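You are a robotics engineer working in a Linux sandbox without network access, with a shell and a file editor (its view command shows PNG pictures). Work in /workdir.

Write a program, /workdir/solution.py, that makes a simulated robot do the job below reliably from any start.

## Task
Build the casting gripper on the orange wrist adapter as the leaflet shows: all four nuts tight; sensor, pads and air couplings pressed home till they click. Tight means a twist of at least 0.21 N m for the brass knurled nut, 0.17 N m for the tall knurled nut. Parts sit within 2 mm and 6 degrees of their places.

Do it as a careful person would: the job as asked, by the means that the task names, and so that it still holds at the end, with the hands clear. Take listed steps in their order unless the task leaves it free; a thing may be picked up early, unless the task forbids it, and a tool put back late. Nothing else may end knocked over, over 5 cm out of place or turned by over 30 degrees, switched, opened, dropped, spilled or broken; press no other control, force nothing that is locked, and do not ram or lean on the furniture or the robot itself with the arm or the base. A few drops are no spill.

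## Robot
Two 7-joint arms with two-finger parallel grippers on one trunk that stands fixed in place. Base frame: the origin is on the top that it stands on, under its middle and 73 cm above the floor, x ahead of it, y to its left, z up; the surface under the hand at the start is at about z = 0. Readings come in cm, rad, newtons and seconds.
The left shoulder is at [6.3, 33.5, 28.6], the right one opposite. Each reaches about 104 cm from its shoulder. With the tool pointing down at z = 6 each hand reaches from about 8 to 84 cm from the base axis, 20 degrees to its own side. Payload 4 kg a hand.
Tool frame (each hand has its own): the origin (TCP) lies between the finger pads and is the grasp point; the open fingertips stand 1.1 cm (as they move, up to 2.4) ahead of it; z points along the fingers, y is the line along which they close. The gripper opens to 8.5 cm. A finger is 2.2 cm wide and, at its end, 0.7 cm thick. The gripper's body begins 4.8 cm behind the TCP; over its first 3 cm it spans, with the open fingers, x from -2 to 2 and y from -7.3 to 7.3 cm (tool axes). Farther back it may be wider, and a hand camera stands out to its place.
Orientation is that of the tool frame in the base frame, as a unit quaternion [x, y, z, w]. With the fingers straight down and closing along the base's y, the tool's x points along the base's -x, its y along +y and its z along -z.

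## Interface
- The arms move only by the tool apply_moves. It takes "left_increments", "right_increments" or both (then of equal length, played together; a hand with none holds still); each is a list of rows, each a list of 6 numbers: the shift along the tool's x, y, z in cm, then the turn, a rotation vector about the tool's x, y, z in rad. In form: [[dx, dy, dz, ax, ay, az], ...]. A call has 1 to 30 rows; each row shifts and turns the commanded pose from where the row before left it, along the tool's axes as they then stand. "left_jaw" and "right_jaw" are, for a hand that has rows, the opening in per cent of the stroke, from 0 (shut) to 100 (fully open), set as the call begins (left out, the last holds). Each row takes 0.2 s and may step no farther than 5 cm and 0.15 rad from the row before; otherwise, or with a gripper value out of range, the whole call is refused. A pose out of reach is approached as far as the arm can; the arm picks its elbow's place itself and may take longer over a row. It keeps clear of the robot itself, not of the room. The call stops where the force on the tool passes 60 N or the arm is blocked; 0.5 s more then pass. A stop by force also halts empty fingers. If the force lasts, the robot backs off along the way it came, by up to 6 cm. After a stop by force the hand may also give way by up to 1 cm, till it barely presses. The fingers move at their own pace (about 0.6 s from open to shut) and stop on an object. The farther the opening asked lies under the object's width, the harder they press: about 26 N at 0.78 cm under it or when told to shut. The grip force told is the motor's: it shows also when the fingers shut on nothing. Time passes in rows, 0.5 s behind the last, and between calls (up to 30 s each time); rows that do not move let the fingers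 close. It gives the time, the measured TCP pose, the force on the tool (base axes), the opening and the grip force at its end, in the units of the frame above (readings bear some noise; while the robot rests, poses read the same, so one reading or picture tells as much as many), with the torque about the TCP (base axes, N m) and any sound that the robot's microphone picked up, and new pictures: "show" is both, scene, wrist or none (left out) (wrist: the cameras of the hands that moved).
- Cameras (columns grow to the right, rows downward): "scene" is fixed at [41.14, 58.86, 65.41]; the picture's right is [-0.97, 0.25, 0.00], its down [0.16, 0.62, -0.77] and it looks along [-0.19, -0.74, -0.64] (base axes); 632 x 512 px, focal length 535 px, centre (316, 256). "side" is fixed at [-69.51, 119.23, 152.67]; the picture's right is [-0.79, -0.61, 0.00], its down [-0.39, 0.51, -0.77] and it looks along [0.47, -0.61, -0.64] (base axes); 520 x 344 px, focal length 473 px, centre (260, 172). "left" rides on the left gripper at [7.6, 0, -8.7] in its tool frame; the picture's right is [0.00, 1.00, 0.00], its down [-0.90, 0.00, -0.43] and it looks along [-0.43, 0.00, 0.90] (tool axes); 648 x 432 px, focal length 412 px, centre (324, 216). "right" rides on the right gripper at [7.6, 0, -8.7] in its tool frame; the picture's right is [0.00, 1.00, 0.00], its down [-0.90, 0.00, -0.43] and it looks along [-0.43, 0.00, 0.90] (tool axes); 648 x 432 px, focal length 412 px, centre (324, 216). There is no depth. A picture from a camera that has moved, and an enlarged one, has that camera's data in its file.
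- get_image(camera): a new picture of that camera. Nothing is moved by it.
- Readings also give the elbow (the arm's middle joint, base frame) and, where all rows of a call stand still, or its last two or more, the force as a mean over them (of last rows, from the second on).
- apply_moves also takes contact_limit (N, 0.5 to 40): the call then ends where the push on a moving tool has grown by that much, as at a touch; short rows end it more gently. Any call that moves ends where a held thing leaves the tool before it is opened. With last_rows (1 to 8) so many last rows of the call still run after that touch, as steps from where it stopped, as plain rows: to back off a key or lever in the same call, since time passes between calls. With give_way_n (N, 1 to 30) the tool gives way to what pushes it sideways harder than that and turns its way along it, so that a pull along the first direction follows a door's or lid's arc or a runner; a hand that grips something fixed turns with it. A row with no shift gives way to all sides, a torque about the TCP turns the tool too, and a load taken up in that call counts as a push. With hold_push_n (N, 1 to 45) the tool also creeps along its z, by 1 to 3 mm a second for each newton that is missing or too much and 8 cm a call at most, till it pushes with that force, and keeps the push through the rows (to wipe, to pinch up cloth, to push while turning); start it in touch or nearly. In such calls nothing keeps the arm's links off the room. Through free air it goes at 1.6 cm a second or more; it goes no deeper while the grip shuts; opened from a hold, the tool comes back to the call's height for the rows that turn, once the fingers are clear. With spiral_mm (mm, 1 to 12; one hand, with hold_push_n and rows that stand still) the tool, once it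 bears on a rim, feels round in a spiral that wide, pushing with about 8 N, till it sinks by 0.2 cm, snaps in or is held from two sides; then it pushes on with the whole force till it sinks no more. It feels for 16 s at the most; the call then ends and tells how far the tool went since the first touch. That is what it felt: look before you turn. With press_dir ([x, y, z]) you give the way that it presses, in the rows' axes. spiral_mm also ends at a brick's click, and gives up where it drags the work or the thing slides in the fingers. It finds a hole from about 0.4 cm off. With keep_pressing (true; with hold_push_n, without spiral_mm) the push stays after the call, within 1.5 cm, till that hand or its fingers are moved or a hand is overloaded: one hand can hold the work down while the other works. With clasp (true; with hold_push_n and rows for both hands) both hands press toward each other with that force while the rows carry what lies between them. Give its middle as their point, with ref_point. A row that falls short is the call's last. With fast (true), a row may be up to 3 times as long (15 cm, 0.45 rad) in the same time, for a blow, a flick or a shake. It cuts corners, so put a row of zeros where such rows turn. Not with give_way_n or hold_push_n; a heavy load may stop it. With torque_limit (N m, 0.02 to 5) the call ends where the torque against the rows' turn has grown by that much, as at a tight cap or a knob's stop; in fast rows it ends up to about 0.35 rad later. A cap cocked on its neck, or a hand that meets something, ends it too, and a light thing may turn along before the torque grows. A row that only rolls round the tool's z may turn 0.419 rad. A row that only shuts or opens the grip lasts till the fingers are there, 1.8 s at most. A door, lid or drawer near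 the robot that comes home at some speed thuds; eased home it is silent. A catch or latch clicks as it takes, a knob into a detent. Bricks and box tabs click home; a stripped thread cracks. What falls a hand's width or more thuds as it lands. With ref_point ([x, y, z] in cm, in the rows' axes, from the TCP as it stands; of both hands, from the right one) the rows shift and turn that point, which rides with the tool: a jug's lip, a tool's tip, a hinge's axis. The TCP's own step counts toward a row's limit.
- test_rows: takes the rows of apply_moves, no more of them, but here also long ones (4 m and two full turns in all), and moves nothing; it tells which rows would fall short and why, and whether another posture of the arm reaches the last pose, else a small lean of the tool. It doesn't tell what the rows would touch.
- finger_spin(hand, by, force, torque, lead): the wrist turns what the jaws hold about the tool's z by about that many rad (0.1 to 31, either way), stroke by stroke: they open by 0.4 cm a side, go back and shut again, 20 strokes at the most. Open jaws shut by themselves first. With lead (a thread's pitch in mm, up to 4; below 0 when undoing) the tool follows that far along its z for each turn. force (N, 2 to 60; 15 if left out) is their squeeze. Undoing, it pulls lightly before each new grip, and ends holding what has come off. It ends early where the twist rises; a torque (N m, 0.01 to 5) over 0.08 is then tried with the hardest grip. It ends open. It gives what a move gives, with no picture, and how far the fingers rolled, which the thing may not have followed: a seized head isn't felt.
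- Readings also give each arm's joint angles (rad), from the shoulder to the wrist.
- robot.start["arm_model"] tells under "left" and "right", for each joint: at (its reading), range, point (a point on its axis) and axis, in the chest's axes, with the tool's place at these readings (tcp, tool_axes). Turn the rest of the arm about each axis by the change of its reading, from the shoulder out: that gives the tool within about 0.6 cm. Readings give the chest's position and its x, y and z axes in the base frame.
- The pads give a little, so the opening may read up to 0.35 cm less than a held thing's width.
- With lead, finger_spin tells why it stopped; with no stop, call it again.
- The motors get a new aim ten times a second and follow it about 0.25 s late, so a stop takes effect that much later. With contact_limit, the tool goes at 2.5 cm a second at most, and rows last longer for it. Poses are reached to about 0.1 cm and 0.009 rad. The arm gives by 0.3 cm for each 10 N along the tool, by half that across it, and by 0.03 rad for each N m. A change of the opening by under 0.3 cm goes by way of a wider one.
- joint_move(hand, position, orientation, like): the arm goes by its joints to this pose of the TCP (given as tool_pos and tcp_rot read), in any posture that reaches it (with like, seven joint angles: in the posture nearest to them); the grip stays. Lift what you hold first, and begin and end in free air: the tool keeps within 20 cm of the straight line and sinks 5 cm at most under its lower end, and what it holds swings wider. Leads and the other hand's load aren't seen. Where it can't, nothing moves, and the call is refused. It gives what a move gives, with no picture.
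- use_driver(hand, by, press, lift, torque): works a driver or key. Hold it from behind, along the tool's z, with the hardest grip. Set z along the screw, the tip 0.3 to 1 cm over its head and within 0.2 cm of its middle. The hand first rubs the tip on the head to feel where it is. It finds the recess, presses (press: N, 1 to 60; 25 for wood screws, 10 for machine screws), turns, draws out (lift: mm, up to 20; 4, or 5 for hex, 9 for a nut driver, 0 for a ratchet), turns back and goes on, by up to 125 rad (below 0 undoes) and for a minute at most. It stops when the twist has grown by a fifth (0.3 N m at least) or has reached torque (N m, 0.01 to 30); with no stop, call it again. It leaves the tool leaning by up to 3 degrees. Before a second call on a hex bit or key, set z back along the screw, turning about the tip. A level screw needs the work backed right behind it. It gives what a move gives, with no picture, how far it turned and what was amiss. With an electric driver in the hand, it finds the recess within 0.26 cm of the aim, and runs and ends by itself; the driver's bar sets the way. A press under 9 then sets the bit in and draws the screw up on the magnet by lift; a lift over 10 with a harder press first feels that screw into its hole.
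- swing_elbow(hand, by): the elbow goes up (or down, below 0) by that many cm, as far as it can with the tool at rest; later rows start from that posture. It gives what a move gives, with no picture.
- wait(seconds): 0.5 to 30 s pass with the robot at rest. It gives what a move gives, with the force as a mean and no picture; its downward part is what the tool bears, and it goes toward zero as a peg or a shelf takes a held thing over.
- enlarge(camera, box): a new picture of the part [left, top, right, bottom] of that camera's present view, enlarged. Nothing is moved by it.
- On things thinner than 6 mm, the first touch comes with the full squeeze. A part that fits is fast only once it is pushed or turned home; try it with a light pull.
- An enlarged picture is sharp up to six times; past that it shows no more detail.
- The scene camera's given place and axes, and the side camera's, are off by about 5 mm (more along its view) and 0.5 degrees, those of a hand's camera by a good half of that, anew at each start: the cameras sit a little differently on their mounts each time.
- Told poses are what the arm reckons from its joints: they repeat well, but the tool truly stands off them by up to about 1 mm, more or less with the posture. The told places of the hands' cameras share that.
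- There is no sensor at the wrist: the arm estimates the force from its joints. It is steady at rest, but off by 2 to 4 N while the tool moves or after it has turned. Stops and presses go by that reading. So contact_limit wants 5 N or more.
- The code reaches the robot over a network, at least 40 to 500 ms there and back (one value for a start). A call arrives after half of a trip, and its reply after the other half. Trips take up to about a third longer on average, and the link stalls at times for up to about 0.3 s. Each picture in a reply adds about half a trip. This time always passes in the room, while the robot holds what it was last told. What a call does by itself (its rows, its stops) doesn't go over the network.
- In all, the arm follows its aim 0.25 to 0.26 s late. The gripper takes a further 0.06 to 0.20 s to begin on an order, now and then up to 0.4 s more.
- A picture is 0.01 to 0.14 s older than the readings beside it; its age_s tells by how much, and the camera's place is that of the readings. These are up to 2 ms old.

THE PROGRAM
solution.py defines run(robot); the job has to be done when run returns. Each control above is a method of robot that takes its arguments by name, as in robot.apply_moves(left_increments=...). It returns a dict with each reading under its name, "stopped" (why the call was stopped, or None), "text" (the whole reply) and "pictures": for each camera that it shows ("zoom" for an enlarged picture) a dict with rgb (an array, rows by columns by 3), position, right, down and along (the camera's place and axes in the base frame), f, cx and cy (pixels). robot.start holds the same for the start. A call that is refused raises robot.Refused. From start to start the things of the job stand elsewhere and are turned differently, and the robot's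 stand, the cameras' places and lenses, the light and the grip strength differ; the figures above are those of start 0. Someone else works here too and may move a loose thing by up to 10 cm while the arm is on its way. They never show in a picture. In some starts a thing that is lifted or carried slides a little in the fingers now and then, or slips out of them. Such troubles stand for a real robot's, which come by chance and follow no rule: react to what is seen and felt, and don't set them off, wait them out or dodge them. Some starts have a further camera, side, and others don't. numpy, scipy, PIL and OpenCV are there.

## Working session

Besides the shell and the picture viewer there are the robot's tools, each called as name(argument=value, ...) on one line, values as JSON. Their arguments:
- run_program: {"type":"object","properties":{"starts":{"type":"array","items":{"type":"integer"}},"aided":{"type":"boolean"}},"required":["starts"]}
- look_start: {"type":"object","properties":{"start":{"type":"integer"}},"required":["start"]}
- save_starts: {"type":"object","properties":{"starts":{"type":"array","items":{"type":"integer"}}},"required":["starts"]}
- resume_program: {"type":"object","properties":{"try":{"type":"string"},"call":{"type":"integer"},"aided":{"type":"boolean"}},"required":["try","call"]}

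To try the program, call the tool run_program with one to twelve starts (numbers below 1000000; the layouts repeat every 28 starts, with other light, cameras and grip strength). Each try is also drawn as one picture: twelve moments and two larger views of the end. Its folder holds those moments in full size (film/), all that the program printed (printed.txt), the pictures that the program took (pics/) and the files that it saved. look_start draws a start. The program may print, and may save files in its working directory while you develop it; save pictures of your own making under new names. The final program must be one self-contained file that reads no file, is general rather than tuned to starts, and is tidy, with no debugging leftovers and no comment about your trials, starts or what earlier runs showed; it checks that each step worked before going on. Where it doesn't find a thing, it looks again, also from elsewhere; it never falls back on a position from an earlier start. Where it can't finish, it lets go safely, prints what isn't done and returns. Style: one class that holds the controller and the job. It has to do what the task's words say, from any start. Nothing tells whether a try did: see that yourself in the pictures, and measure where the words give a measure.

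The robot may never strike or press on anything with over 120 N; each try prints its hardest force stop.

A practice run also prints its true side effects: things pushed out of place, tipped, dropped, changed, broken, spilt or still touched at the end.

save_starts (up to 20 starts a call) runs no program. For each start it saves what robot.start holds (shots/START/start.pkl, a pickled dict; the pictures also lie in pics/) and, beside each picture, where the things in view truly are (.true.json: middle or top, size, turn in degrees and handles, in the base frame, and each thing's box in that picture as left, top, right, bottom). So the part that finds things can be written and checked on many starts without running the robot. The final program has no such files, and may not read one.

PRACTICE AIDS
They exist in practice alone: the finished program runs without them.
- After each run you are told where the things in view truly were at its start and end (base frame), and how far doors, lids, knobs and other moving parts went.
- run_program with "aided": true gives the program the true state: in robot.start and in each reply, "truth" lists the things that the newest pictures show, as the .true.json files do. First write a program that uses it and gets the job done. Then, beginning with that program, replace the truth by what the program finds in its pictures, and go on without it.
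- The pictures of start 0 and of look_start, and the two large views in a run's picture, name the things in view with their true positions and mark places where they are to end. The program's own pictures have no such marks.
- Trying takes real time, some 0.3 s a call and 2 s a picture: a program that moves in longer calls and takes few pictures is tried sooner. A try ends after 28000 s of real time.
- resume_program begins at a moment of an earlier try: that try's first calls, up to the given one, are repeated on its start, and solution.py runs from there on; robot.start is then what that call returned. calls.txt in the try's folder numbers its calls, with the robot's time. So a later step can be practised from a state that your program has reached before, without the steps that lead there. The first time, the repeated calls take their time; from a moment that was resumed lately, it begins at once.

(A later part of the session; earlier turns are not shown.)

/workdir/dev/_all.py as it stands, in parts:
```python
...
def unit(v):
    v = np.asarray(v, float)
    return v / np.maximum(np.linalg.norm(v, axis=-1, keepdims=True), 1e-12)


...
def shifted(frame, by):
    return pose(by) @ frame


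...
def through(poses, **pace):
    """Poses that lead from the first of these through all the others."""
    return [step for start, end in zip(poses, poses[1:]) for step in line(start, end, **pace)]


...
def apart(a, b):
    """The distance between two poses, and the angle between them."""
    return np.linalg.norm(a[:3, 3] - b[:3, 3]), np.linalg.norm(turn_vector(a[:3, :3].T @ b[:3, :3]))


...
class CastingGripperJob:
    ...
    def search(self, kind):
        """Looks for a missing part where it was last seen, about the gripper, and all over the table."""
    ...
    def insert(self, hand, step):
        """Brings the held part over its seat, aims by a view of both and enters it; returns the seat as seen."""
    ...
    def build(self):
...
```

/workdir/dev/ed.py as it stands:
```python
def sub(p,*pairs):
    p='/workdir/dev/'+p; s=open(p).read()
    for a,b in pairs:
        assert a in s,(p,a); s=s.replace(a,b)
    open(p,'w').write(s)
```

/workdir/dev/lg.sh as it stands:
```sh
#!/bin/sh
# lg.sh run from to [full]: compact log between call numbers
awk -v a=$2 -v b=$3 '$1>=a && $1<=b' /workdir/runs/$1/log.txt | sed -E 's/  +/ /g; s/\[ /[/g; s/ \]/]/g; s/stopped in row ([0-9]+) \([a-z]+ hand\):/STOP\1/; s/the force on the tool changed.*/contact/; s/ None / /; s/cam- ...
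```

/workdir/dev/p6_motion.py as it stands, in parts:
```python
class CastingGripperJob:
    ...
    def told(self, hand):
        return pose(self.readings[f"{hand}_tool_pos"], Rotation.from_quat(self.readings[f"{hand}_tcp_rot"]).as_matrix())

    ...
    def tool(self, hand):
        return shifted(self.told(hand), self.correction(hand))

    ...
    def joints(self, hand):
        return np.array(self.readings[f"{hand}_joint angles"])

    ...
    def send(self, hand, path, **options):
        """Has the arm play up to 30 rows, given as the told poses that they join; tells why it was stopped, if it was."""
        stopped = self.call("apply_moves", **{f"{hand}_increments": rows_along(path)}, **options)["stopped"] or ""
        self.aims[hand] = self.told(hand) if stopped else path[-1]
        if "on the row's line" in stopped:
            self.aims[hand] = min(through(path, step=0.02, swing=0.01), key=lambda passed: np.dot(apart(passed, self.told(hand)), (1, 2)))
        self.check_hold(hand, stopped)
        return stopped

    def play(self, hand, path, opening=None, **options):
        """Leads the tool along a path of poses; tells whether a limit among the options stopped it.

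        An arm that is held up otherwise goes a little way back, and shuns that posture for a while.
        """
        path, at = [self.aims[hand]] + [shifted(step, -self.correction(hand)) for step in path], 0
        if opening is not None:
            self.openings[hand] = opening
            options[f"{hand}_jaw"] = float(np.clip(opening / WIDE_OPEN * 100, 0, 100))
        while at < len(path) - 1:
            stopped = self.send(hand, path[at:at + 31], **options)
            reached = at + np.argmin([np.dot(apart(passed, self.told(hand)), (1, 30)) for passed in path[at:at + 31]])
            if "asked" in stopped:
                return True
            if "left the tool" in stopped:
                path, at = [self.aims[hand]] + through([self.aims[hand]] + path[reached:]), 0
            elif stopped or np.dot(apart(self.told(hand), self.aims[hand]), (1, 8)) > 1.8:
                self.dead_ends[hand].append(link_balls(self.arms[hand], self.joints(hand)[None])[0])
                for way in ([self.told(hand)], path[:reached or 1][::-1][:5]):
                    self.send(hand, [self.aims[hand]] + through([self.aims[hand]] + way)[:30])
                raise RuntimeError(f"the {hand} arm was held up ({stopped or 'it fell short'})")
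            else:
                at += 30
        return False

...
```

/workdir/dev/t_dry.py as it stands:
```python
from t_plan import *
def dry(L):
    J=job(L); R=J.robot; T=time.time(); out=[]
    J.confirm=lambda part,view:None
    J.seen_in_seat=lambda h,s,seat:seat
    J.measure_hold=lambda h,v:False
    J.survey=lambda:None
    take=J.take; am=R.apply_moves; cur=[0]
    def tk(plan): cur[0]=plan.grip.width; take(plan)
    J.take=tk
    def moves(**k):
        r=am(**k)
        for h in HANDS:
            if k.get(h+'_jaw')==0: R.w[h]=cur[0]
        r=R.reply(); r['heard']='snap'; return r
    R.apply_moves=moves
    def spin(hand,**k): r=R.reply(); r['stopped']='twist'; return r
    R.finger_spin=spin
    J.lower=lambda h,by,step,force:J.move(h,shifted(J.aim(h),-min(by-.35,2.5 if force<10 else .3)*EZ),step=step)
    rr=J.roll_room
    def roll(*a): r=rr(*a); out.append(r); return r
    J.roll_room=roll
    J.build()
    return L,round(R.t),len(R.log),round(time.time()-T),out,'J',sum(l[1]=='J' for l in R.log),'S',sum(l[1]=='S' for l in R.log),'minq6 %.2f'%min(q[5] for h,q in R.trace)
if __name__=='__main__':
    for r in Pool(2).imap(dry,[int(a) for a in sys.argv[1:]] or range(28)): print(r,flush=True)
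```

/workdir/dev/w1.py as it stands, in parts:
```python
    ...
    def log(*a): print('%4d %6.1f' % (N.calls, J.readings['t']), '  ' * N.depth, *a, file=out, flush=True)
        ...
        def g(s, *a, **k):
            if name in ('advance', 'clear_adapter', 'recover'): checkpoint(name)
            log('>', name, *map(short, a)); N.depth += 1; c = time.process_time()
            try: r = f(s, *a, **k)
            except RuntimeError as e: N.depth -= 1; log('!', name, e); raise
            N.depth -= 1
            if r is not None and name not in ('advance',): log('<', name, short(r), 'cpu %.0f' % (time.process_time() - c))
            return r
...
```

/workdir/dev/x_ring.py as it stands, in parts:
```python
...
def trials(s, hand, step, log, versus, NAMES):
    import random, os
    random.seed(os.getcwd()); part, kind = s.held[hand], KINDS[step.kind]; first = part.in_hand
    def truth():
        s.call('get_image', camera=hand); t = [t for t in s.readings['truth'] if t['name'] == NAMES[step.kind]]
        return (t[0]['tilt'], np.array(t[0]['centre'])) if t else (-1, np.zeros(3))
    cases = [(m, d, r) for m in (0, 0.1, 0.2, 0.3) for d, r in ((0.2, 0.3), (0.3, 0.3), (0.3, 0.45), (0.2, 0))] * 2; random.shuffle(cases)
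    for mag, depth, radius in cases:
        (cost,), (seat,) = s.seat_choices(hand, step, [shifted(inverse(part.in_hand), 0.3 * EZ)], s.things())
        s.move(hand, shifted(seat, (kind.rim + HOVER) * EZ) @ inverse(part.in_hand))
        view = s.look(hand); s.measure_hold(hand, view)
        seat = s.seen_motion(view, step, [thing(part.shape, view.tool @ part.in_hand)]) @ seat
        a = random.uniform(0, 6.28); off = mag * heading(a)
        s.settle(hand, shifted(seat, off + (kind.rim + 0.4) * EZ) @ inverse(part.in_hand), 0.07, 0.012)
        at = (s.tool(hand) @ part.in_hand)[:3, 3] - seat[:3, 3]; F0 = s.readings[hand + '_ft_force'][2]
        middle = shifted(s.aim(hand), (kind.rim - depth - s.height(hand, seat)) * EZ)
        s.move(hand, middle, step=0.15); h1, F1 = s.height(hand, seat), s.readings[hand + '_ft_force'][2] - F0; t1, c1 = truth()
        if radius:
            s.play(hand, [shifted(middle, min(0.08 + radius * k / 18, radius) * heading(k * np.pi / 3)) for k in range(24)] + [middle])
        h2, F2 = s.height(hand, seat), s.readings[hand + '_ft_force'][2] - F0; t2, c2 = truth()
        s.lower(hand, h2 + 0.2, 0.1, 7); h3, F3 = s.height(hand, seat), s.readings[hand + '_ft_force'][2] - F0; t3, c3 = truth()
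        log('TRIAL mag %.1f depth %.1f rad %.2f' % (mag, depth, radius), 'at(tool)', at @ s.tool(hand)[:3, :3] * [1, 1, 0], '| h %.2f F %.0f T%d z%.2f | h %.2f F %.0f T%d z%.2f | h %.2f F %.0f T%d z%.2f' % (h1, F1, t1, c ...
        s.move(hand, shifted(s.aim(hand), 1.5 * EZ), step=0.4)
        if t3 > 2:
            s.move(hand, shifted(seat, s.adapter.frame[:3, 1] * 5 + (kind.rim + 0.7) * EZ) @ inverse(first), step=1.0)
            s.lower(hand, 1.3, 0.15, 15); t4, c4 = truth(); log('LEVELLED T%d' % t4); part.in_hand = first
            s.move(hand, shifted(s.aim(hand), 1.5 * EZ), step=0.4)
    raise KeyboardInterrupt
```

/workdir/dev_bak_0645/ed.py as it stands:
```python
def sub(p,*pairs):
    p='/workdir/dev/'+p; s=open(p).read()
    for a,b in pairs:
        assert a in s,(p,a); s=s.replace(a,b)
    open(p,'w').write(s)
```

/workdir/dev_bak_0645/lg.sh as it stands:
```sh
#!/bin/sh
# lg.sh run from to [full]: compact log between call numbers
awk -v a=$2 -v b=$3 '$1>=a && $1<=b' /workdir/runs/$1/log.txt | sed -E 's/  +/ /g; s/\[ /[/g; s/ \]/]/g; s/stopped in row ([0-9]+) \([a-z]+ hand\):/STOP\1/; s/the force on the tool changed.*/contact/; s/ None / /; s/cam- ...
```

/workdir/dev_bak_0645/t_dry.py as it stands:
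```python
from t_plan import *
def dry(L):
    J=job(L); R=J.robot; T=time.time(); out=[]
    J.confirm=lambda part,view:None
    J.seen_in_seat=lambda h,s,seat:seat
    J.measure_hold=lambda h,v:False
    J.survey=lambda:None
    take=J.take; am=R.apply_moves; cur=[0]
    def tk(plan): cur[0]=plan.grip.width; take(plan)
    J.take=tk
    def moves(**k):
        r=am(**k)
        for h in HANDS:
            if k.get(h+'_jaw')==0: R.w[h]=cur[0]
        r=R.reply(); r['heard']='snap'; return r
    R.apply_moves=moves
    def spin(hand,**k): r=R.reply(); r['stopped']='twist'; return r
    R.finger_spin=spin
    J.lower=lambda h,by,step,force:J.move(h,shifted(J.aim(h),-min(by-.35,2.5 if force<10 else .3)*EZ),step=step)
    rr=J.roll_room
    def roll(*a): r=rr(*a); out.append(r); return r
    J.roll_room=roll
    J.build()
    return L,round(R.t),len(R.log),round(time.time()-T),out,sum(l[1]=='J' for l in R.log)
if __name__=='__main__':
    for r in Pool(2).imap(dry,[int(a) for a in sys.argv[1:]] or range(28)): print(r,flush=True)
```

```bash
cd /workdir; for r in 113 87 109 132; do echo == $r; grep -E "EXC" runs/019_start$r/log.txt | sed -E 's/  +/ /g' | cut -c1-200; done
```

```text
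== 113
 265 418.3 play r 5 None at [ 36.21 -28.12 8.34] err [ 0.03 -0. 1.55] [ 1 -3 -6] F [ 0 0 -1] Tz -0.15 w 2.4 q [ 0. 0.5 -0.2 2.2 0.2 0.6 0.1] EXC
 282 456.5 play l 20 None at [14.75 -3.35 10.94] err [-18.46 1.97 -0.6 ] [ -6 5 912] F [3 1 0] Tz -0.01 w 2.49 q [ 1. 0.5 -0.4 2. 0.3 0.7 -1.5] EXC
 286 475.4 play l 7 None {'contact_limit': '20'} at [23.26 -3.57 18.4 ] err [-4.68 1.19 -0.13] [ -6 -1 357] F [-2 -2 1] Tz -0.09 w 2.49 q [ 0.8 0.4 -0.4 1.8 0.2 0.9 -0.9] EXC
 289 482.1 play l 12 None at [22. 6.89 12.86] err [-8.47 1.36 -0.23] [ 3 -2 355] F [-1 -3 0] Tz -0.04 w 2.49 q [ 0.8 0.3 -0.2 2.2 0.1 0.7 -1.6] EXC
 292 487.4 play l 5 None at [22.07 6.91 12.83] err [-8.4 1.38 -0.26] [ 1 0 357] F [-2 -2 0] Tz 0.07 w 2.49 q [ 0.7 0.3 -0.3 2.2 0.2 0.7 -1.7] EXC
 295 492.6 play l 5 None at [22.06 6.92 12.82] err [-8.41 1.39 -0.27] [ 1 0 353] F [-3 -2 0] Tz 0.04 w 2.49 q [ 0.7 0.3 -0.4 2.2 0.2 0.7 -1.7] EXC
 298 498.5 play l 5 None at [22.09 6.87 12.83] err [-8.38 1.34 -0.26] [ -5 -4 354] F [-2 -2 -1] Tz 0.02 w 2.49 q [ 0.6 0.3 -0.5 2.2 0.2 0.7 -1.7] EXC
== 87
 441 669.9 play r 5 None at [ 35.93 -18.06 8.23] err [ 0.02 -0.26 1.59] [-6 -7 -6] F [-2 0 0] Tz -0.24 w 2.4 q [-0.1 0.6 -0.6 2.1 0.3 0.6 1.6] EXC
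 756 1089.9 play r 5 None at [ 35.57 -17.48 8.16] err [ 0.11 -0.29 1.65] [ 2 -3 -4] F [1 2 1] Tz -0.01 w 2.4 q [ 0.2 0.5 -0.5 2.2 0.7 0.6 1.1] EXC
== 109
 282 572.1 play l 4 None at [30.49 7.21 8.14] err [ 0.16 -0.06 1.68] [1 9 1] F [0 1 0] Tz 0.03 w 2.41 q [ 0.7 0.4 -0.2 2.2 0.2 0.4 -0.5] EXC
 480 920.0 play l 5 None at [30.49 7.42 8.04] err [-0.06 0.04 1.55] [-2 -5 3] F [0 0 0] Tz 0.15 w 2.41 q [ 0.6 0.4 -0.3 2.3 0.3 0.3 -0.3] EXC
== 132
 413 617.3 play r 4 None {'contact_limit': '15'} at [ 35.68 -58.3 9.81] err [-0.1 -0.37 1.64] [1 1 4] F [ 0 -1 0] Tz -0.1 w 2.4 q [-0.9 0.5 -0.3 2. 0.1 0.7 1.9] EXC
 416 622.7 play r 9 None at [ 44.79 -42.73 10.54] err [-0.17 -0.29 1.63] [-2 0 8] F [ 0 0 -1] Tz -0.23 w 2.4 q [-0.5 0.5 -0.3 1.9 0.1 0.7 1.6] EXC
```

```bash
cd /workdir; grep -v "^(" /tmp/dry.txt | sort | uniq -c | sort -rn | head -20; dev/lg.sh 019_start113 252 266 full | cut -c1-190; sed -E 's/TRIAL //; s/at\(tool\) //; s/  +/ /g' /tmp/ring.txt | head -24
```

```text
 252 406.0 play r 3 {cl'15'} at [36.37 -27.91 8.3] err [-0.05 0.06 1.29] [-1 -3 -2] F [0 2 -1] Tz 0.06 w 2.4 q [0. 0.5 -0.2 2.2 0.2 0.6 0.1] 
 252 406.0 off [0.33 -0.03 1.]
 253 407.4 play r 4 at [36.38 -27.9 7.9] err [-0.04 0.07 1.49] [-1 -5 -2] F [-1 1 5] Tz 0.12 w 2.4 q [0. 0.5 -0.2 2.2 0.2 0.6 0.1] 
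 253 407.4 off [0.35 -0.02 0.6]
 254 407.4 off [0.35 -0.02 0.6]
 256 409.1 play r 8 {cl'7'} at [36.38 -27.89 7.9] err [-0.04 0.08 1.51] [-1 -3 -2] F [0 0 1] Tz -0.09 w 2.4 q [0. 0.5 -0.2 2.2 0.2 0.6 0.1] STOP
 256 409.1 off [0.34 -0.01 0.6]
 257 409.1 TRIAL mag 0.3 depth 0.2 rad 0.00 at(tool) [0.16 0.2 -0.] | h 0.60 F 6 T1 z5.80 | h 0.60 F 6 T1 z5.80 | h 0.60 F 2 T1 z5.80 end [0.34 -0.01] true [0.31 -0.02]
 258 410.5 play r 4 at [36.4 -27.92 9.33] err [-0.02 0.05 1.44] [-1 -3 -2] F [0 0 -1] Tz -0.16 w 2.4 q [0. 0.4 -0.2 2.2 0.2 0.7 0.1] 
 259 411.5 play r 1 at [36.09 -27.84 13.93] err [0.04 0.03 1.53] [3 -3 0] F [0 0 -1] Tz -0.27 w 2.4 q [-0. 0.3 -0.3 2.1 0.2 0.8 0.2] 
 260 411.5 look r v049 
 260 411.5 in hand change [-0. -0. -0.] [-0.01 0.27 0.] agree [15. 24.4] est-true [-0.01 0.01 0.02] tilt 0.5 true 1 yaw -0.0 true -166.0
 260 411.5 seat motion [-0.03 0.01 -0.01] [-1. -2. 1.]
 261 414.0 play r 9 {cl'15'} at [36.08 -27.96 9.77] err [-0.05 0.07 1.49] [6 -4 1] F [0 0 2] Tz 0.17 w 2.4 q [0. 0.4 -0.2 2.2 0.2 0.7 0.1] 
 262 415.2 play r 3 {cl'15'} at [36.12 -28.07 8.25] err [-0.06 0.05 1.46] [1 -1 -6] F [0 0 -1] Tz -0.01 w 2.4 q [0. 0.5 -0.2 2.2 0.2 0.6 0.1] 
 262 415.2 off [0.08 -0.22 0.97]
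 265 418.3 play r 5 at [36.21 -28.12 8.34] err [0.03 -0. 1.55] [1 -3 -6] F [0 0 -1] Tz -0.15 w 2.4 q [0. 0.5 -0.2 2.2 0.2 0.6 0.1] EXC
 265 418.3 ! advance the right arm was held up (it fell short)
 265 418.3 > recover
 266 420.1 play r 6 at [36.19 -28.03 15.84] err [0.01 0.09 1.55] [1 -3 -6] F [1 0 -2] Tz -0.04 w 2.4 q [-0. 0.3 -0.3 2.1 0.2 0.9 0.2] 
 266 420.1 > put_aside right
 266 420.1 > put_down right [30.91 13.04 0.]/[0. -60.]
mag 0.0 depth 0.3 rad 0.45 [ 0.03 -0.01 -0. ] | h 0.27 F 1 T0 z5.50 | h 0.29 F -0 T0 z5.50 | h 0.26 F 1 T0 z5.50 end [-0.01 0.01] true [-0.01 -0.04]
mag 0.1 depth 0.3 rad 0.45 [ 0.12 -0.01 -0. ] | h 0.58 F 6 T0 z5.80 | h 0.35 F 0 T4 z5.60 | h 0.23 F 3 T4 z5.50 end [-0.05 0.04] true [ 0.01 -0.04]
LEVELLED T0
mag 0.1 depth 0.2 rad 0.30 [-0.12 -0.04 -0. ] | h 0.63 F 6 T0 z5.80 | h 0.41 F 0 T1 z5.60 | h 0.27 F 1 T1 z5.50 end [-0.02 -0.07] true [-0.02 -0.05]
mag 0.3 depth 0.2 rad 0.30 [ 0.31 -0.05 -0. ] | h 0.61 F 6 T1 z5.80 | h 0.38 F -1 T2 z5.60 | h 0.29 F 2 T2 z5.50 end [-0.09 0.06] true [-0.1 -0.02]
mag 0.0 depth 0.3 rad 0.30 [-0.04 0.02 -0. ] | h 0.60 F 9 T1 z5.80 | h 0.28 F 0 T0 z5.50 | h 0.28 F -0 T1 z5.50 end [ 0.07 -0.08] true [ 0.11 -0.05]
mag 0.0 depth 0.2 rad 0.00 [-0.04 0. -0. ] | h 0.46 F -0 T0 z5.70 | h 0.46 F -0 T0 z5.70 | h 0.28 F 1 T0 z5.50 end [ 0.06 -0.02] true [ 0. -0.04]
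mag 0.0 depth 0.3 rad 0.45 [-0.01 -0.12 -0. ] | h 0.59 F 5 T1 z5.80 | h 0.36 F 1 T1 z5.60 | h 0.31 F 1 T1 z5.50 end [-0.03 0. ] true [ 0. -0.04]
mag 0.2 depth 0.2 rad 0.00 [ 0.18 -0.12 -0. ] | h 0.59 F 5 T1 z5.80 | h 0.59 F 5 T1 z5.80 | h 0.56 F 1 T2 z5.80 end [-0.15 0.18] true [-0.12 0.15]
mag 0.3 depth 0.2 rad 0.00 [-0.23 0.22 -0. ] | h 0.61 F 6 T1 z5.80 | h 0.61 F 6 T1 z5.80 | h 0.58 F 2 T0 z5.80 end [ 0.25 -0.13] true [ 0.3 -0.16]
mag 0.3 depth 0.3 rad 0.45 [-0.18 0.2 -0. ] | h 0.57 F 6 T0 z5.80 | h 0.28 F 2 T0 z5.60 | h 0.28 F 2 T0 z5.60 end [ 0.02 -0.07] true [-0. -0.05]
mag 0.2 depth 0.3 rad 0.30 [-0.07 -0.16 -0. ] | h 0.54 F 5 T1 z5.80 | h 0.32 F -3 T1 z5.60 | h 0.31 F 0 T1 z5.60 end [-0.09 -0.1 ] true [-0.1 -0.05]
mag 0.2 depth 0.2 rad 0.30 [ 0.24 -0.07 -0. ] | h 0.55 F 3 T1 z5.80 | h 0.42 F 0 T0 z5.70 | h 0.29 F 2 T1 z5.60 end [-0.09 0.02] true [-0.1 0.05]
mag 0.1 depth 0.3 rad 0.45 [-0. 0.04 -0. ] | h 0.55 F 6 T1 z5.80 | h 0.33 F 2 T1 z5.60 | h 0.29 F 1 T1 z5.60 end [ 0.02 -0.05] true [ 0. -0.05]
mag 0.2 depth 0.2 rad 0.30 [ 0.17 -0.14 -0. ] | h 0.54 F 4 T1 z5.80 | h 0.35 F -3 T1 z5.60 | h 0.29 F 1 T0 z5.60 end [-0.09 0.01] true [-0.12 0.05]
mag 0.1 depth 0.2 rad 0.30 [ 0.1 -0.02 -0. ] | h 0.55 F 3 T1 z5.80 | h 0.38 F 2 T0 z5.70 | h 0.24 F 2 T0 z5.60 end [-0.03 -0.04] true [ 0.03 -0.07]
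mag 0.1 depth 0.2 rad 0.00 [-0.08 0.08 -0. ] | h 0.59 F 5 T1 z5.80 | h 0.59 F 5 T1 z5.80 | h 0.56 F 1 T0 z5.80 end [ 0.1 -0.1] true [ 0.12 -0.14]
mag 0.2 depth 0.3 rad 0.30 [-0.01 -0.19 -0. ] | h 0.56 F 5 T0 z5.80 | h 0.30 F -2 T1 z5.60 | h 0.28 F 1 T1 z5.60 end [-0.07 -0.01] true [-0.02 -0.04]
mag 0.1 depth 0.3 rad 0.30 [ 0.03 -0.09 -0. ] | h 0.58 F 8 T1 z5.80 | h 0.29 F 3 T1 z5.60 | h 0.30 F 1 T1 z5.60 end [-0.04 -0.03] true [ 0.04 -0.06]
mag 0.3 depth 0.2 rad 0.00 [ 0.3 0.2 -0. ] | h 0.56 F 8 T1 z5.80 | h 0.56 F 8 T1 z5.80 | h 0.54 F 1 T1 z5.80 end [0.23 0.23] true [0.3 0.26]
mag 0.3 depth 0.3 rad 0.30 [-0.1 0.3 -0. ] | h 0.53 F 7 T0 z5.80 | h 0.51 F 4 T0 z5.80 | h 0.51 F 2 T1 z5.80 end [ 0.22 -0.16] true [ 0.32 -0.13]
mag 0.3 depth 0.2 rad 0.30 [ 0.3 -0.15 -0. ] | h 0.54 F 3 T1 z5.80 | h 0.54 F 2 T1 z5.80 | h 0.43 F -0 T6 z5.80 end [-0.06 0.29] true [0. 0.23]
LEVELLED T4
mag 0.2 depth 0.3 rad 0.45 [-0.27 -0.11 -0. ] | h 0.66 F 7 T1 z5.80 | h 0.55 F 5 T3 z5.70 | h 0.58 F 2 T3 z5.70 end [-0.01 0.08] true [ 0. -0.05]
```

```bash
cd /workdir; grep -E "play l|swing|joint_move|STOPPED|set_posture" runs/019_start113/log.txt | awk '$1>=20 && $1<=290' | grep -v "swing.*sag" | sed -E 's/  +/ /g' | tail -12 | cut -c1-190; grep -E "^ *(27[0-9]|28[0-6]) " runs/019_start113/calls.txt | cut -c1-220; dev/lg.sh 019_start113 274 283 full | cut -c1-200
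```

```text
 69 148.8 play l 8 8.50 at [35.82 5.53 13.89] err [-0.05 -0.06 0.01] [-2 3 0] F [-1 4 -4] Tz 0.19 w 8.52 q [ 0.5 0.6 -0.3 1.6 0.1 1.2 -0.3] 
 84 188.3 play l 10 None at [34.62 41.84 31.62] err [-0.03 -0.03 0.03] [-4 0 0] F [-1 3 -4] Tz 0.02 w 8.52 q [-0.4 -0. -0.1 1.8 -0. 1.3 1.2] 
 274 438.6 play l 9 3.88 at [30.81 12.96 10.56] err [-0.1 -0.08 0.08] [-4 -1 1] F [ 1 3 -5] Tz 0.07 w 3.87 q [ 1. 0.4 0.5 2.2 -0.3 0.6 -0.6] 
 276 439.6 play l 1 None at [30.83 13.02 10.57] err [-0.1 -0.13 0.08] [-4 -1 1] F [ 1 3 -5] Tz -0.08 w 3.87 q [ 1. 0.4 0.5 2.2 -0.3 0.6 -0.6] 
 277 443.2 play l 2 None {'contact_limit': '9'} at [30.83 13.12 3.03] err [-0.1 -0.03 0.04] [-2 2 1] F [-2 0 0] Tz 0.19 w 3.87 q [ 0.9 0.6 0.3 2.3 -0.5 0.3 -0.4] 
 278 444.3 play l 1 0 at [30.83 13.01 3.13] err [-0.1 -0.14 0.14] [-4 1 1] F [-2 0 1] Tz 0.19 w 2.49 q [ 0.9 0.6 0.3 2.3 -0.5 0.3 -0.4] 
 279 447.9 play l 9 None {'contact_limit': '20'} at [30.83 13.12 10.62] err [-0.1 -0.03 0.13] [-2 2 1] F [ 2 -1 0] Tz 0.11 w 2.49 q [ 1. 0.4 0.5 2.2 -0.3 0.6 -0.6] 
 282 456.5 play l 20 None at [14.75 -3.35 10.94] err [-18.46 1.97 -0.6 ] [ -6 5 912] F [3 1 0] Tz -0.01 w 2.49 q [ 1. 0.5 -0.4 2. 0.3 0.7 -1.5] EXC
 283 458.4 > set_posture left
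 286 475.4 play l 7 None {'contact_limit': '20'} at [23.26 -3.57 18.4 ] err [-4.68 1.19 -0.13] [ -6 -1 357] F [-2 -2 1] Tz -0.09 w 2.49 q [ 0.8 0.4 -0.4 1.8 0.2 0.9 -0.9] EXC
 286 475.4 ! set_posture the left arm was held up (it fell short)
 289 482.1 play l 12 None at [22. 6.89 12.86] err [-8.47 1.36 -0.23] [ 3 -2 355] F [-1 -3 0] Tz -0.04 w 2.49 q [ 0.8 0.3 -0.2 2.2 0.1 0.7 -1.6] EXC
270 429.7 s apply_moves
271 430.9 s apply_moves
272 432.3 s apply_moves
273 435.9 s apply_moves
274 438.6 s apply_moves
275 438.7 s enlarge
276 439.6 s apply_moves
277 443.2 s apply_moves
278 444.3 s apply_moves
279 447.9 s apply_moves
280 452.9 s apply_moves
281 454.9 s apply_moves
282 456.5 s apply_moves
283 458.4 s apply_moves
284 471.2 s apply_moves
285 472.4 s apply_moves
286 475.4 s apply_moves
 274 438.6 play l 9 3.88 at [30.81 12.96 10.56] err [-0.1 -0.08 0.08] [-4 -1 1] F [1 3 -5] Tz 0.07 w 3.87 q [1. 0.4 0.5 2.2 -0.3 0.6 -0.6] 
 275 438.6 look l v050 
 275 438.6 moved [0.11,0.00] ring@[30.93 13.15 0.62] T0 s9.4 est-true [0.03 0.05 0.02] tilt 0.0 true 0 yaw -60.0 true 134.0
 276 439.6 play l 1 at [30.83 13.02 10.57] err [-0.1 -0.13 0.08] [-4 -1 1] F [1 3 -5] Tz -0.08 w 3.87 q [1. 0.4 0.5 2.2 -0.3 0.6 -0.6] 
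 277 443.2 play l 2 {cl'9'} at [30.83 13.12 3.03] err [-0.1 -0.03 0.04] [-2 2 1] F [-2 0 0] Tz 0.19 w 3.87 q [0.9 0.6 0.3 2.3 -0.5 0.3 -0.4] 
 278 444.3 play l 1 0 at [30.83 13.01 3.13] err [-0.1 -0.14 0.14] [-4 1 1] F [-2 0 1] Tz 0.19 w 2.49 q [0.9 0.6 0.3 2.3 -0.5 0.3 -0.4] 
 279 447.9 play l 9 {cl'20'} at [30.83 13.12 10.62] err [-0.1 -0.03 0.13] [-2 2 1] F [2 -1 0] Tz 0.11 w 2.49 q [1. 0.4 0.5 2.2 -0.3 0.6 -0.6] 
 282 456.5 play l 20 at [14.75 -3.35 10.94] err [-18.46 1.97 -0.6] [-6 5 912] F [3 1 0] Tz -0.01 w 2.49 q [1. 0.5 -0.4 2. 0.3 0.7 -1.5] EXC
 282 456.5 ! advance the left arm was held up (it fell short)
 282 456.5 > recover
 282 456.5 > put_aside left
 282 456.5 > put_down left [30.91 13.04 0.]/[0. -30.]
 282 456.5 > make_way right [..]
 283 458.4 play r 3 at [35.88 -33.08 31.38] err [-0.13 -0.08 -0.21] [11 -5 -4] F [-1 1 -1] Tz -0.22 w 3.93 q [0.3 -0. 0.3 1.9 -0. 1.3 -1.2] 
 283 458.4 > set_posture left
```

```bash
cd /workdir; python3 - <<'EOF'
import re,collections,numpy as np
for r in (113,87,109,132):
    T=[]
    for l in open('runs/019_start%d/log.txt'%r):
        m=re.search(r'TRIAL mag (\S+) depth (\S+) rad (\S+) at\(tool\) \[(.*?)\] \| h (\S+) F (\S+) T(\S+) z(\S+) \| h (\S+) F (\S+) T(\S+) z(\S+) \| h (\S+) F (\S+) T(\S+) z(\S+) end',l)
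        if m: g=m.groups(); T.append([float(x) for x in g[:3]]+[np.hypot(*np.array(g[3].split(),float)[:2])]+[float(x) for x in g[4:]])
    T=np.array(T); print(r,len(T),'final z',sorted(collections.Counter(T[:,15]).items()),'final tilt',sorted(collections.Counter(np.minimum(T[:,14]//3*3,15)).items()))
    print('  first 12 h3',T[:12,12],'T',T[:12,14])
    globals().setdefault('A',[]).append(T)
T=np.vstack(A)
for d,r in ((.2,0),(.2,.3),(.3,.3),(.3,.45)):
    print(d,r,[ '%d/%d'%(np.sum(s&(T[:,15]<5.65)&(T[:,14]<6)),s.sum()) for lo,hi in ((0,.07),(.07,.14),(.14,.24),(.24,.34),(.34,1)) for s in [(T[:,1]==d)&(T[:,2]==r)&(T[:,3]>=lo)&(T[:,3]<hi)]])
EOF
```

```text
113 14 final z [(np.float64(5.3), 1), (np.float64(5.5), 1), (np.float64(5.6), 6), (np.float64(5.7), 1), (np.float64(5.8), 5)] final tilt [(np.float64(0.0), 11), (np.float64(3.0), 1), (np.float64(9.0), 1), (np.float64(15.0), 1)]
  first 12 h3 [0.5  0.18 0.37 0.32 0.59 0.61 0.63 0.43 0.44 0.64 0.45 0.43] T [11.  0. 15.  1.  2.  1.  0.  3.  2.  1.  0.  1.]
87 84 final z [(np.float64(5.3), 10), (np.float64(5.4), 3), (np.float64(5.5), 18), (np.float64(5.6), 13), (np.float64(5.7), 9), (np.float64(5.8), 29), (np.float64(5.9), 2)] final tilt [(np.float64(0.0), 67), (np.float64(3.0), 9), (np.float64(6.0), 6), (np.float64(12.0), 1), (np.float64(15.0), 1)]
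  first 12 h3 [0.26 0.23 0.27 0.29 0.28 0.28 0.31 0.56 0.58 0.28 0.31 0.29] T [0. 4. 1. 2. 1. 0. 1. 2. 0. 0. 1. 1.]
109 59 final z [(np.float64(5.2), 1), (np.float64(5.3), 4), (np.float64(5.4), 4), (np.float64(5.5), 4), (np.float64(5.6), 6), (np.float64(5.7), 8), (np.float64(5.8), 30), (np.float64(5.9), 2)] final tilt [(np.float64(0.0), 25), (np.float64(3.0), 5), (np.float64(6.0), 23), (np.float64(9.0), 2), (np.float64(12.0), 2), (np.float64(15.0), 2)]
  first 12 h3 [0.37 0.11 0.18 0.25 0.24 0.31 0.55 0.51 0.6  0.56 0.6  0.64] T [17.  6.  4.  0.  2. 13.  2.  3.  6.  6.  1.  1.]
132 60 final z [(np.float64(5.2), 6), (np.float64(5.3), 5), (np.float64(5.4), 3), (np.float64(5.5), 6), (np.float64(5.6), 14), (np.float64(5.7), 1), (np.float64(5.8), 25)] final tilt [(np.float64(0.0), 54), (np.float64(3.0), 2), (np.float64(12.0), 1), (np.float64(15.0), 3)]
  first 12 h3 [0.34 0.23 0.23 0.22 0.23 0.22 0.31 0.58 0.28 0.57 0.33 0.32] T [15.  0.  0.  0.  5.  2.  0.  1.  1.  1.  1.  1.]
0.2 0 ['4/9', '4/13', '0/15', '0/10', '0/4']
0.2 0.3 ['5/9', '10/15', '11/17', '3/14', '0/4']
0.3 0.3 ['6/7', '9/15', '6/15', '6/15', '0/7']
0.3 0.45 ['7/8', '12/13', '2/6', '5/15', '2/6']
```

```bash
cd /workdir; dev/lg.sh 019_start113 266 280 full | cut -c1-200 | head -30; python3 - <<'EOF'
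import re
for r in (87,109,132):
    out=[]
    for l in open('runs/019_start%d/log.txt'%r):
        m=re.search(r'TRIAL.*\| h (\S+) F (\S+) T(\S+) z(\S+) end',l)
        if m and float(m[4])<5.75: out.append('%s/%s'%(m[1],m[3]))
        if '> take ' in l: out.append('TAKE')
    print(r,' '.join(out))
EOF
```

```text
 266 420.1 play r 6 at [36.19 -28.03 15.84] err [0.01 0.09 1.55] [1 -3 -6] F [1 0 -2] Tz -0.04 w 2.4 q [-0. 0.3 -0.3 2.1 0.2 0.9 0.2] 
 266 420.1 > put_aside right
 266 420.1 > put_down right [30.91 13.04 0.]/[0. -60.]
 267 422.8 play r 10 at [31.24 13. 11.67] err [0.16 0.07 1.48] [-4 2 -3] F [0 -1 -1] Tz -0.05 w 2.4 q [1. 0.7 -0.1 1.5 -0.1 1. -1.5] 
 268 423.6 play r 1 at [31.14 12.98 10.25] err [0.06 0.05 0.06] [1 -2 -1] F [0 -1 -1] Tz -0.09 w 2.4 q [1. 0.7 -0.1 1.5 -0.1 0.9 -1.5] 
 269 427.0 play r 14 {cl'12'} at [31.08 13.01 3.44] err [0. 0.08 -0.05] [1 -2 -1] F [2 1 1] Tz 0.19 w 2.4 q [0.9 0.8 -0.1 1.6 -0.1 0.8 -1.5] 
 269 427.0 off [0.01 0.08 0.75]
 270 429.7 play r 10 {cl'5'} at [31.09 13.01 2.71] err [0.01 0.08 -0.01] [1 -2 -1] F [0 0 0] Tz -0.18 w 2.4 q [0.9 0.8 -0.1 1.6 -0.1 0.7 -1.5] STOP
 270 429.7 off [0.02 0.08 0.02]
 271 430.9 play r 1 3.88 at [31.09 13.02 2.7] err [0.01 0.09 -0.02] [1 -2 -1] F [-1 0 0] Tz -0.16 w 3.93 q [0.9 0.8 -0.1 1.6 -0.1 0.7 -1.5] 
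 272 432.3 play r 4 at [31.77 12.53 10.19] err [-0.06 0.02 -0.03] [2 -4 -1] F [-2 -1 -1] Tz -0.26 w 3.93 q [0.9 0.7 -0.1 1.5 -0.1 0.9 -1.5] 
 272 432.3 > advance step0:ring
 272 432.3 > plan_for step0:ring
 272 432.3 < plan_for plan(left ring@[30.91 13.04 0.62] T0 s14.4 c19 g0.61 tool [30.91 13.04 2.98]/[180. 15.] open 3.9 place None) 
 272 432.3 > take plan(left ring@[30.91 13.04 0.62] T0 s14.4 c19 g0.61 tool [30.91 13.04 2.98]/[180. 15.] open 3.9 place None)
 272 432.3 > make_way right [..]
 273 435.9 play r 10 at [34.52 -24.19 31.46] err [-0.15 -0.05 -0.13] [4 -6 -4] F [-1 0 -1] Tz -0.16 w 3.93 q [0.4 -0. 0.1 1.9 0. 1.3 -1.2] 
 274 438.6 play l 9 3.88 at [30.81 12.96 10.56] err [-0.1 -0.08 0.08] [-4 -1 1] F [1 3 -5] Tz 0.07 w 3.87 q [1. 0.4 0.5 2.2 -0.3 0.6 -0.6] 
 275 438.6 look l v050 
 275 438.6 moved [0.11,0.00] ring@[30.93 13.15 0.62] T0 s9.4 est-true [0.03 0.05 0.02] tilt 0.0 true 0 yaw -60.0 true 134.0
 276 439.6 play l 1 at [30.83 13.02 10.57] err [-0.1 -0.13 0.08] [-4 -1 1] F [1 3 -5] Tz -0.08 w 3.87 q [1. 0.4 0.5 2.2 -0.3 0.6 -0.6] 
 277 443.2 play l 2 {cl'9'} at [30.83 13.12 3.03] err [-0.1 -0.03 0.04] [-2 2 1] F [-2 0 0] Tz 0.19 w 3.87 q [0.9 0.6 0.3 2.3 -0.5 0.3 -0.4] 
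 278 444.3 play l 1 0 at [30.83 13.01 3.13] err [-0.1 -0.14 0.14] [-4 1 1] F [-2 0 1] Tz 0.19 w 2.49 q [0.9 0.6 0.3 2.3 -0.5 0.3 -0.4] 
 279 447.9 play l 9 {cl'20'} at [30.83 13.12 10.62] err [-0.1 -0.03 0.13] [-2 2 1] F [2 -1 0] Tz 0.11 w 2.49 q [1. 0.4 0.5 2.2 -0.3 0.6 -0.6] 
87 TAKE TAKE TAKE TAKE TAKE 0.26/0 0.23/4 0.27/1 0.29/2 0.28/1 0.28/0 0.31/1 0.28/0 0.31/1 0.29/1 0.29/1 0.29/0 0.24/0 0.28/1 0.30/1 0.58/3 0.54/2 0.54/1 TAKE 0.04/1 0.03/2 0.07/0 0.23/16 0.29/1 0.30/1 0.27/2 0.36/1 0.34/1 0.34/1 0.34/2 0.34/2 0.38/5 TAKE 0.04/0 0.02/2 0.08/0 0.10/3 0.09/0 0.08/0 0.06/0 0.17/6 0.08/0 0.09/0 0.13/0 0.15/1 0.18/1 0.18/1 0.22/1 0.21/7 0.13/0 0.21/14 0.40/1 0.35/0 0.47/3 0.52/6
109 TAKE TAKE TAKE 0.37/17 0.11/6 0.18/4 0.25/0 0.24/2 0.31/13 TAKE 0.11/0 0.17/4 0.21/2 0.27/0 0.28/2 0.36/1 0.33/2 TAKE 0.03/0 0.33/17 0.03/2 0.06/2 0.15/3 0.33/10 0.27/13 0.30/1 0.26/1 0.33/1 0.31/1 0.31/2 0.33/7 0.32/3
132 TAKE TAKE 0.34/15 0.23/0 0.23/0 0.22/0 0.23/5 0.22/2 0.31/0 0.28/1 0.33/1 0.32/1 0.38/0 0.41/0 0.40/1 0.39/1 0.37/0 0.40/0 0.38/1 0.41/0 0.42/1 0.38/0 TAKE 0.06/1 0.08/0 0.06/1 0.07/0 0.05/2 0.02/0 0.03/0 0.05/0 0.04/0 0.05/0 0.06/0 0.27/15 0.33/15 0.43/14 0.29/1
```

```bash
cd /workdir/dev; cat > /tmp/edit3.py <<'EOF'
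import sys; sys.path.insert(0,'/workdir/dev')
from ed import sub
sub('p6_motion.py',
('''            self.aims[hand] = min(through(path, step=0.02, swing=0.01), key=lambda passed: np.dot(apart(passed, self.told(hand)), (1, 2)))
''','''            near = min(through(path, step=0.02, swing=0.01), key=lambda passed: np.dot(apart(passed, self.told(hand)), (1, 2)))
            way = unit((path[1] - path[0])[:3, 3])
            self.aims[hand] = shifted(near, way * min(way @ (self.told(hand) - near)[:3, 3], 0))
'''),
('''                for way in ([self.told(hand)], path[:reached or 1][::-1][:5]):
                    self.send(hand, [self.aims[hand]] + through([self.aims[hand]] + way)[:30])
''','''                self.send(hand, [self.told(hand)] + through([self.told(hand)] + path[:reached or 1][::-1][:5])[:30])
'''))
sub('t_dry.py',("    J.build()\n","""    import io,contextlib; buf=io.StringIO(); sp=J.set_posture
    def setp(h): print('posture',h,sys._getframe(1).f_code.co_name,J.tool(h)[:3,3].round(),J.joints(h).round(1)); sp(h)
    J.set_posture=setp
    with contextlib.redirect_stdout(buf): J.build()
    out=buf.getvalue()[:700]
"""))
EOF
python3 /tmp/edit3.py; python3 t_dry.py 9 14 2 4 | sed 's/\\n/\n   /g' | cut -c1-220
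```

```text
(9, 142, 78, 5, 'posture right make_way [40.  4. 12.] [ 0.9  0.7  0.1  1.5 -0.   1.   0.7]
   posture right make_way [40.  4. 36.] [ 0.9  0.5  0.1  1.  -0.   1.7  0.8]
   posture right make_way [40.  4. 36.] [ 0.9  0.5  0.1  1.  -0.   1.7  0.8]
   posture left travel [35. 55. 10.] [-0.7  0.4 -0.   2.1  0.   0.6 -0.5]
   Setback: the left hand finds no way to [31. 17. 13.].
   posture right make_way [40.  4. 36.] [ 0.9  0.5  0.1  1.  -0.   1.7  0.8]
   posture right make_way [40.  4. 36.] [ 0.9  0.5  0.1  1.  -0.   1.7  0.8]
   posture right make_way [40.  4. 36.] [ 0.9  0.5  0.1  1.  -0.   1.7  0.8]
   posture left travel [35. 55. 10.] [-0.7  0.4 -0.   2.1  0.   0.6  0.6]
   Setback: the left hand finds no way to [31. 17. 13.].
   postur', 'J', 5, 'S', 0, 'minq6 0.33')
(14, 1166, 736, 45, 'Setback: the brass nut does not stand on its stud.
   Setback: the right arm was held up (it fell short).
   Setback: the right arm was held up (it fell short).
   Setback: the brass nut does not stand on its stud.
   Setback: the brass nut is nowhere to be seen.
   Setback: the brass nut is nowhere to be seen.
   Setback: the brass nut is nowhere to be seen.
   Giving up: the setbacks do not end.
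   Not fitted: brass nut, brass nut, sensor, finger, finger, tall nut, tall nut, pad, pad, blue coupling, red coupling.
   ', 'J', 2, 'S', 22, 'minq6 0.12')
(2, 925, 569, 34, 'Setback: the brass nut does not stand on its stud.
   posture right travel [ 22. -64.  35.] [-0.6  0.3  0.8  1.5 -0.2  1.6  2.9]
   Setback: the brass nut does not stand on its stud.
   posture right travel [ 22. -64.  35.] [-0.5  0.3  0.9  1.5 -0.3  1.7  3. ]
   posture right travel [ 30. -48.  20.] [ 0.2  0.1  0.8  2.2 -0.1  0.9 -0.4]
   posture right travel [ 22. -64.  35.] [-0.5  0.3  0.9  1.5 -0.3  1.7  3. ]
   Setback: the brass nut is nowhere to be seen.
   posture right travel [ 22. -64.  35.] [-0.5  0.3  0.9  1.5 -0.3  1.7  3. ]
   posture right travel [ 22. -64.  35.] [-0.6  0.3  0.7  1.5 -0.2  1.6  2.9]
   Setback: the brass nut is nowhere to be seen.
   posture right travel [ 22. -64.  35.] [-0.5  0.3  1.   1', 'J', 10, 'S', 9, 'minq6 0.24')
(4, 909, 558, 40, 'Setback: the brass nut does not stand on its stud.
   posture right travel [ 17. -10.  35.] [ 0.8 -0.3 -0.2  2.  -0.2  1.3  0.7]
   Setback: the brass nut does not stand on its stud.
   posture right travel [ 17. -10.  35.] [ 0.9 -0.3 -0.1  2.  -0.1  1.3  0.6]
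   posture right travel [ 17. -10.  35.] [ 0.9 -0.3 -0.1  2.  -0.1  1.3  0.6]
   Setback: the brass nut is nowhere to be seen.
   posture right travel [ 17. -10.  35.] [ 0.8 -0.3 -0.1  2.  -0.2  1.3  0.6]
   posture right travel [ 17. -10.  35.] [ 0.8 -0.3 -0.1  2.  -0.2  1.3  0.7]
   Setback: the brass nut is nowhere to be seen.
   posture right travel [ 17. -10.  35.] [ 0.8 -0.3 -0.1  2.  -0.2  1.3  0.6]
   posture right travel [ 17. -10.  35.] [ 0.8 -0.3 -0.1  2', 'J', 9, 'S', 9, 'minq6 0.30')
```

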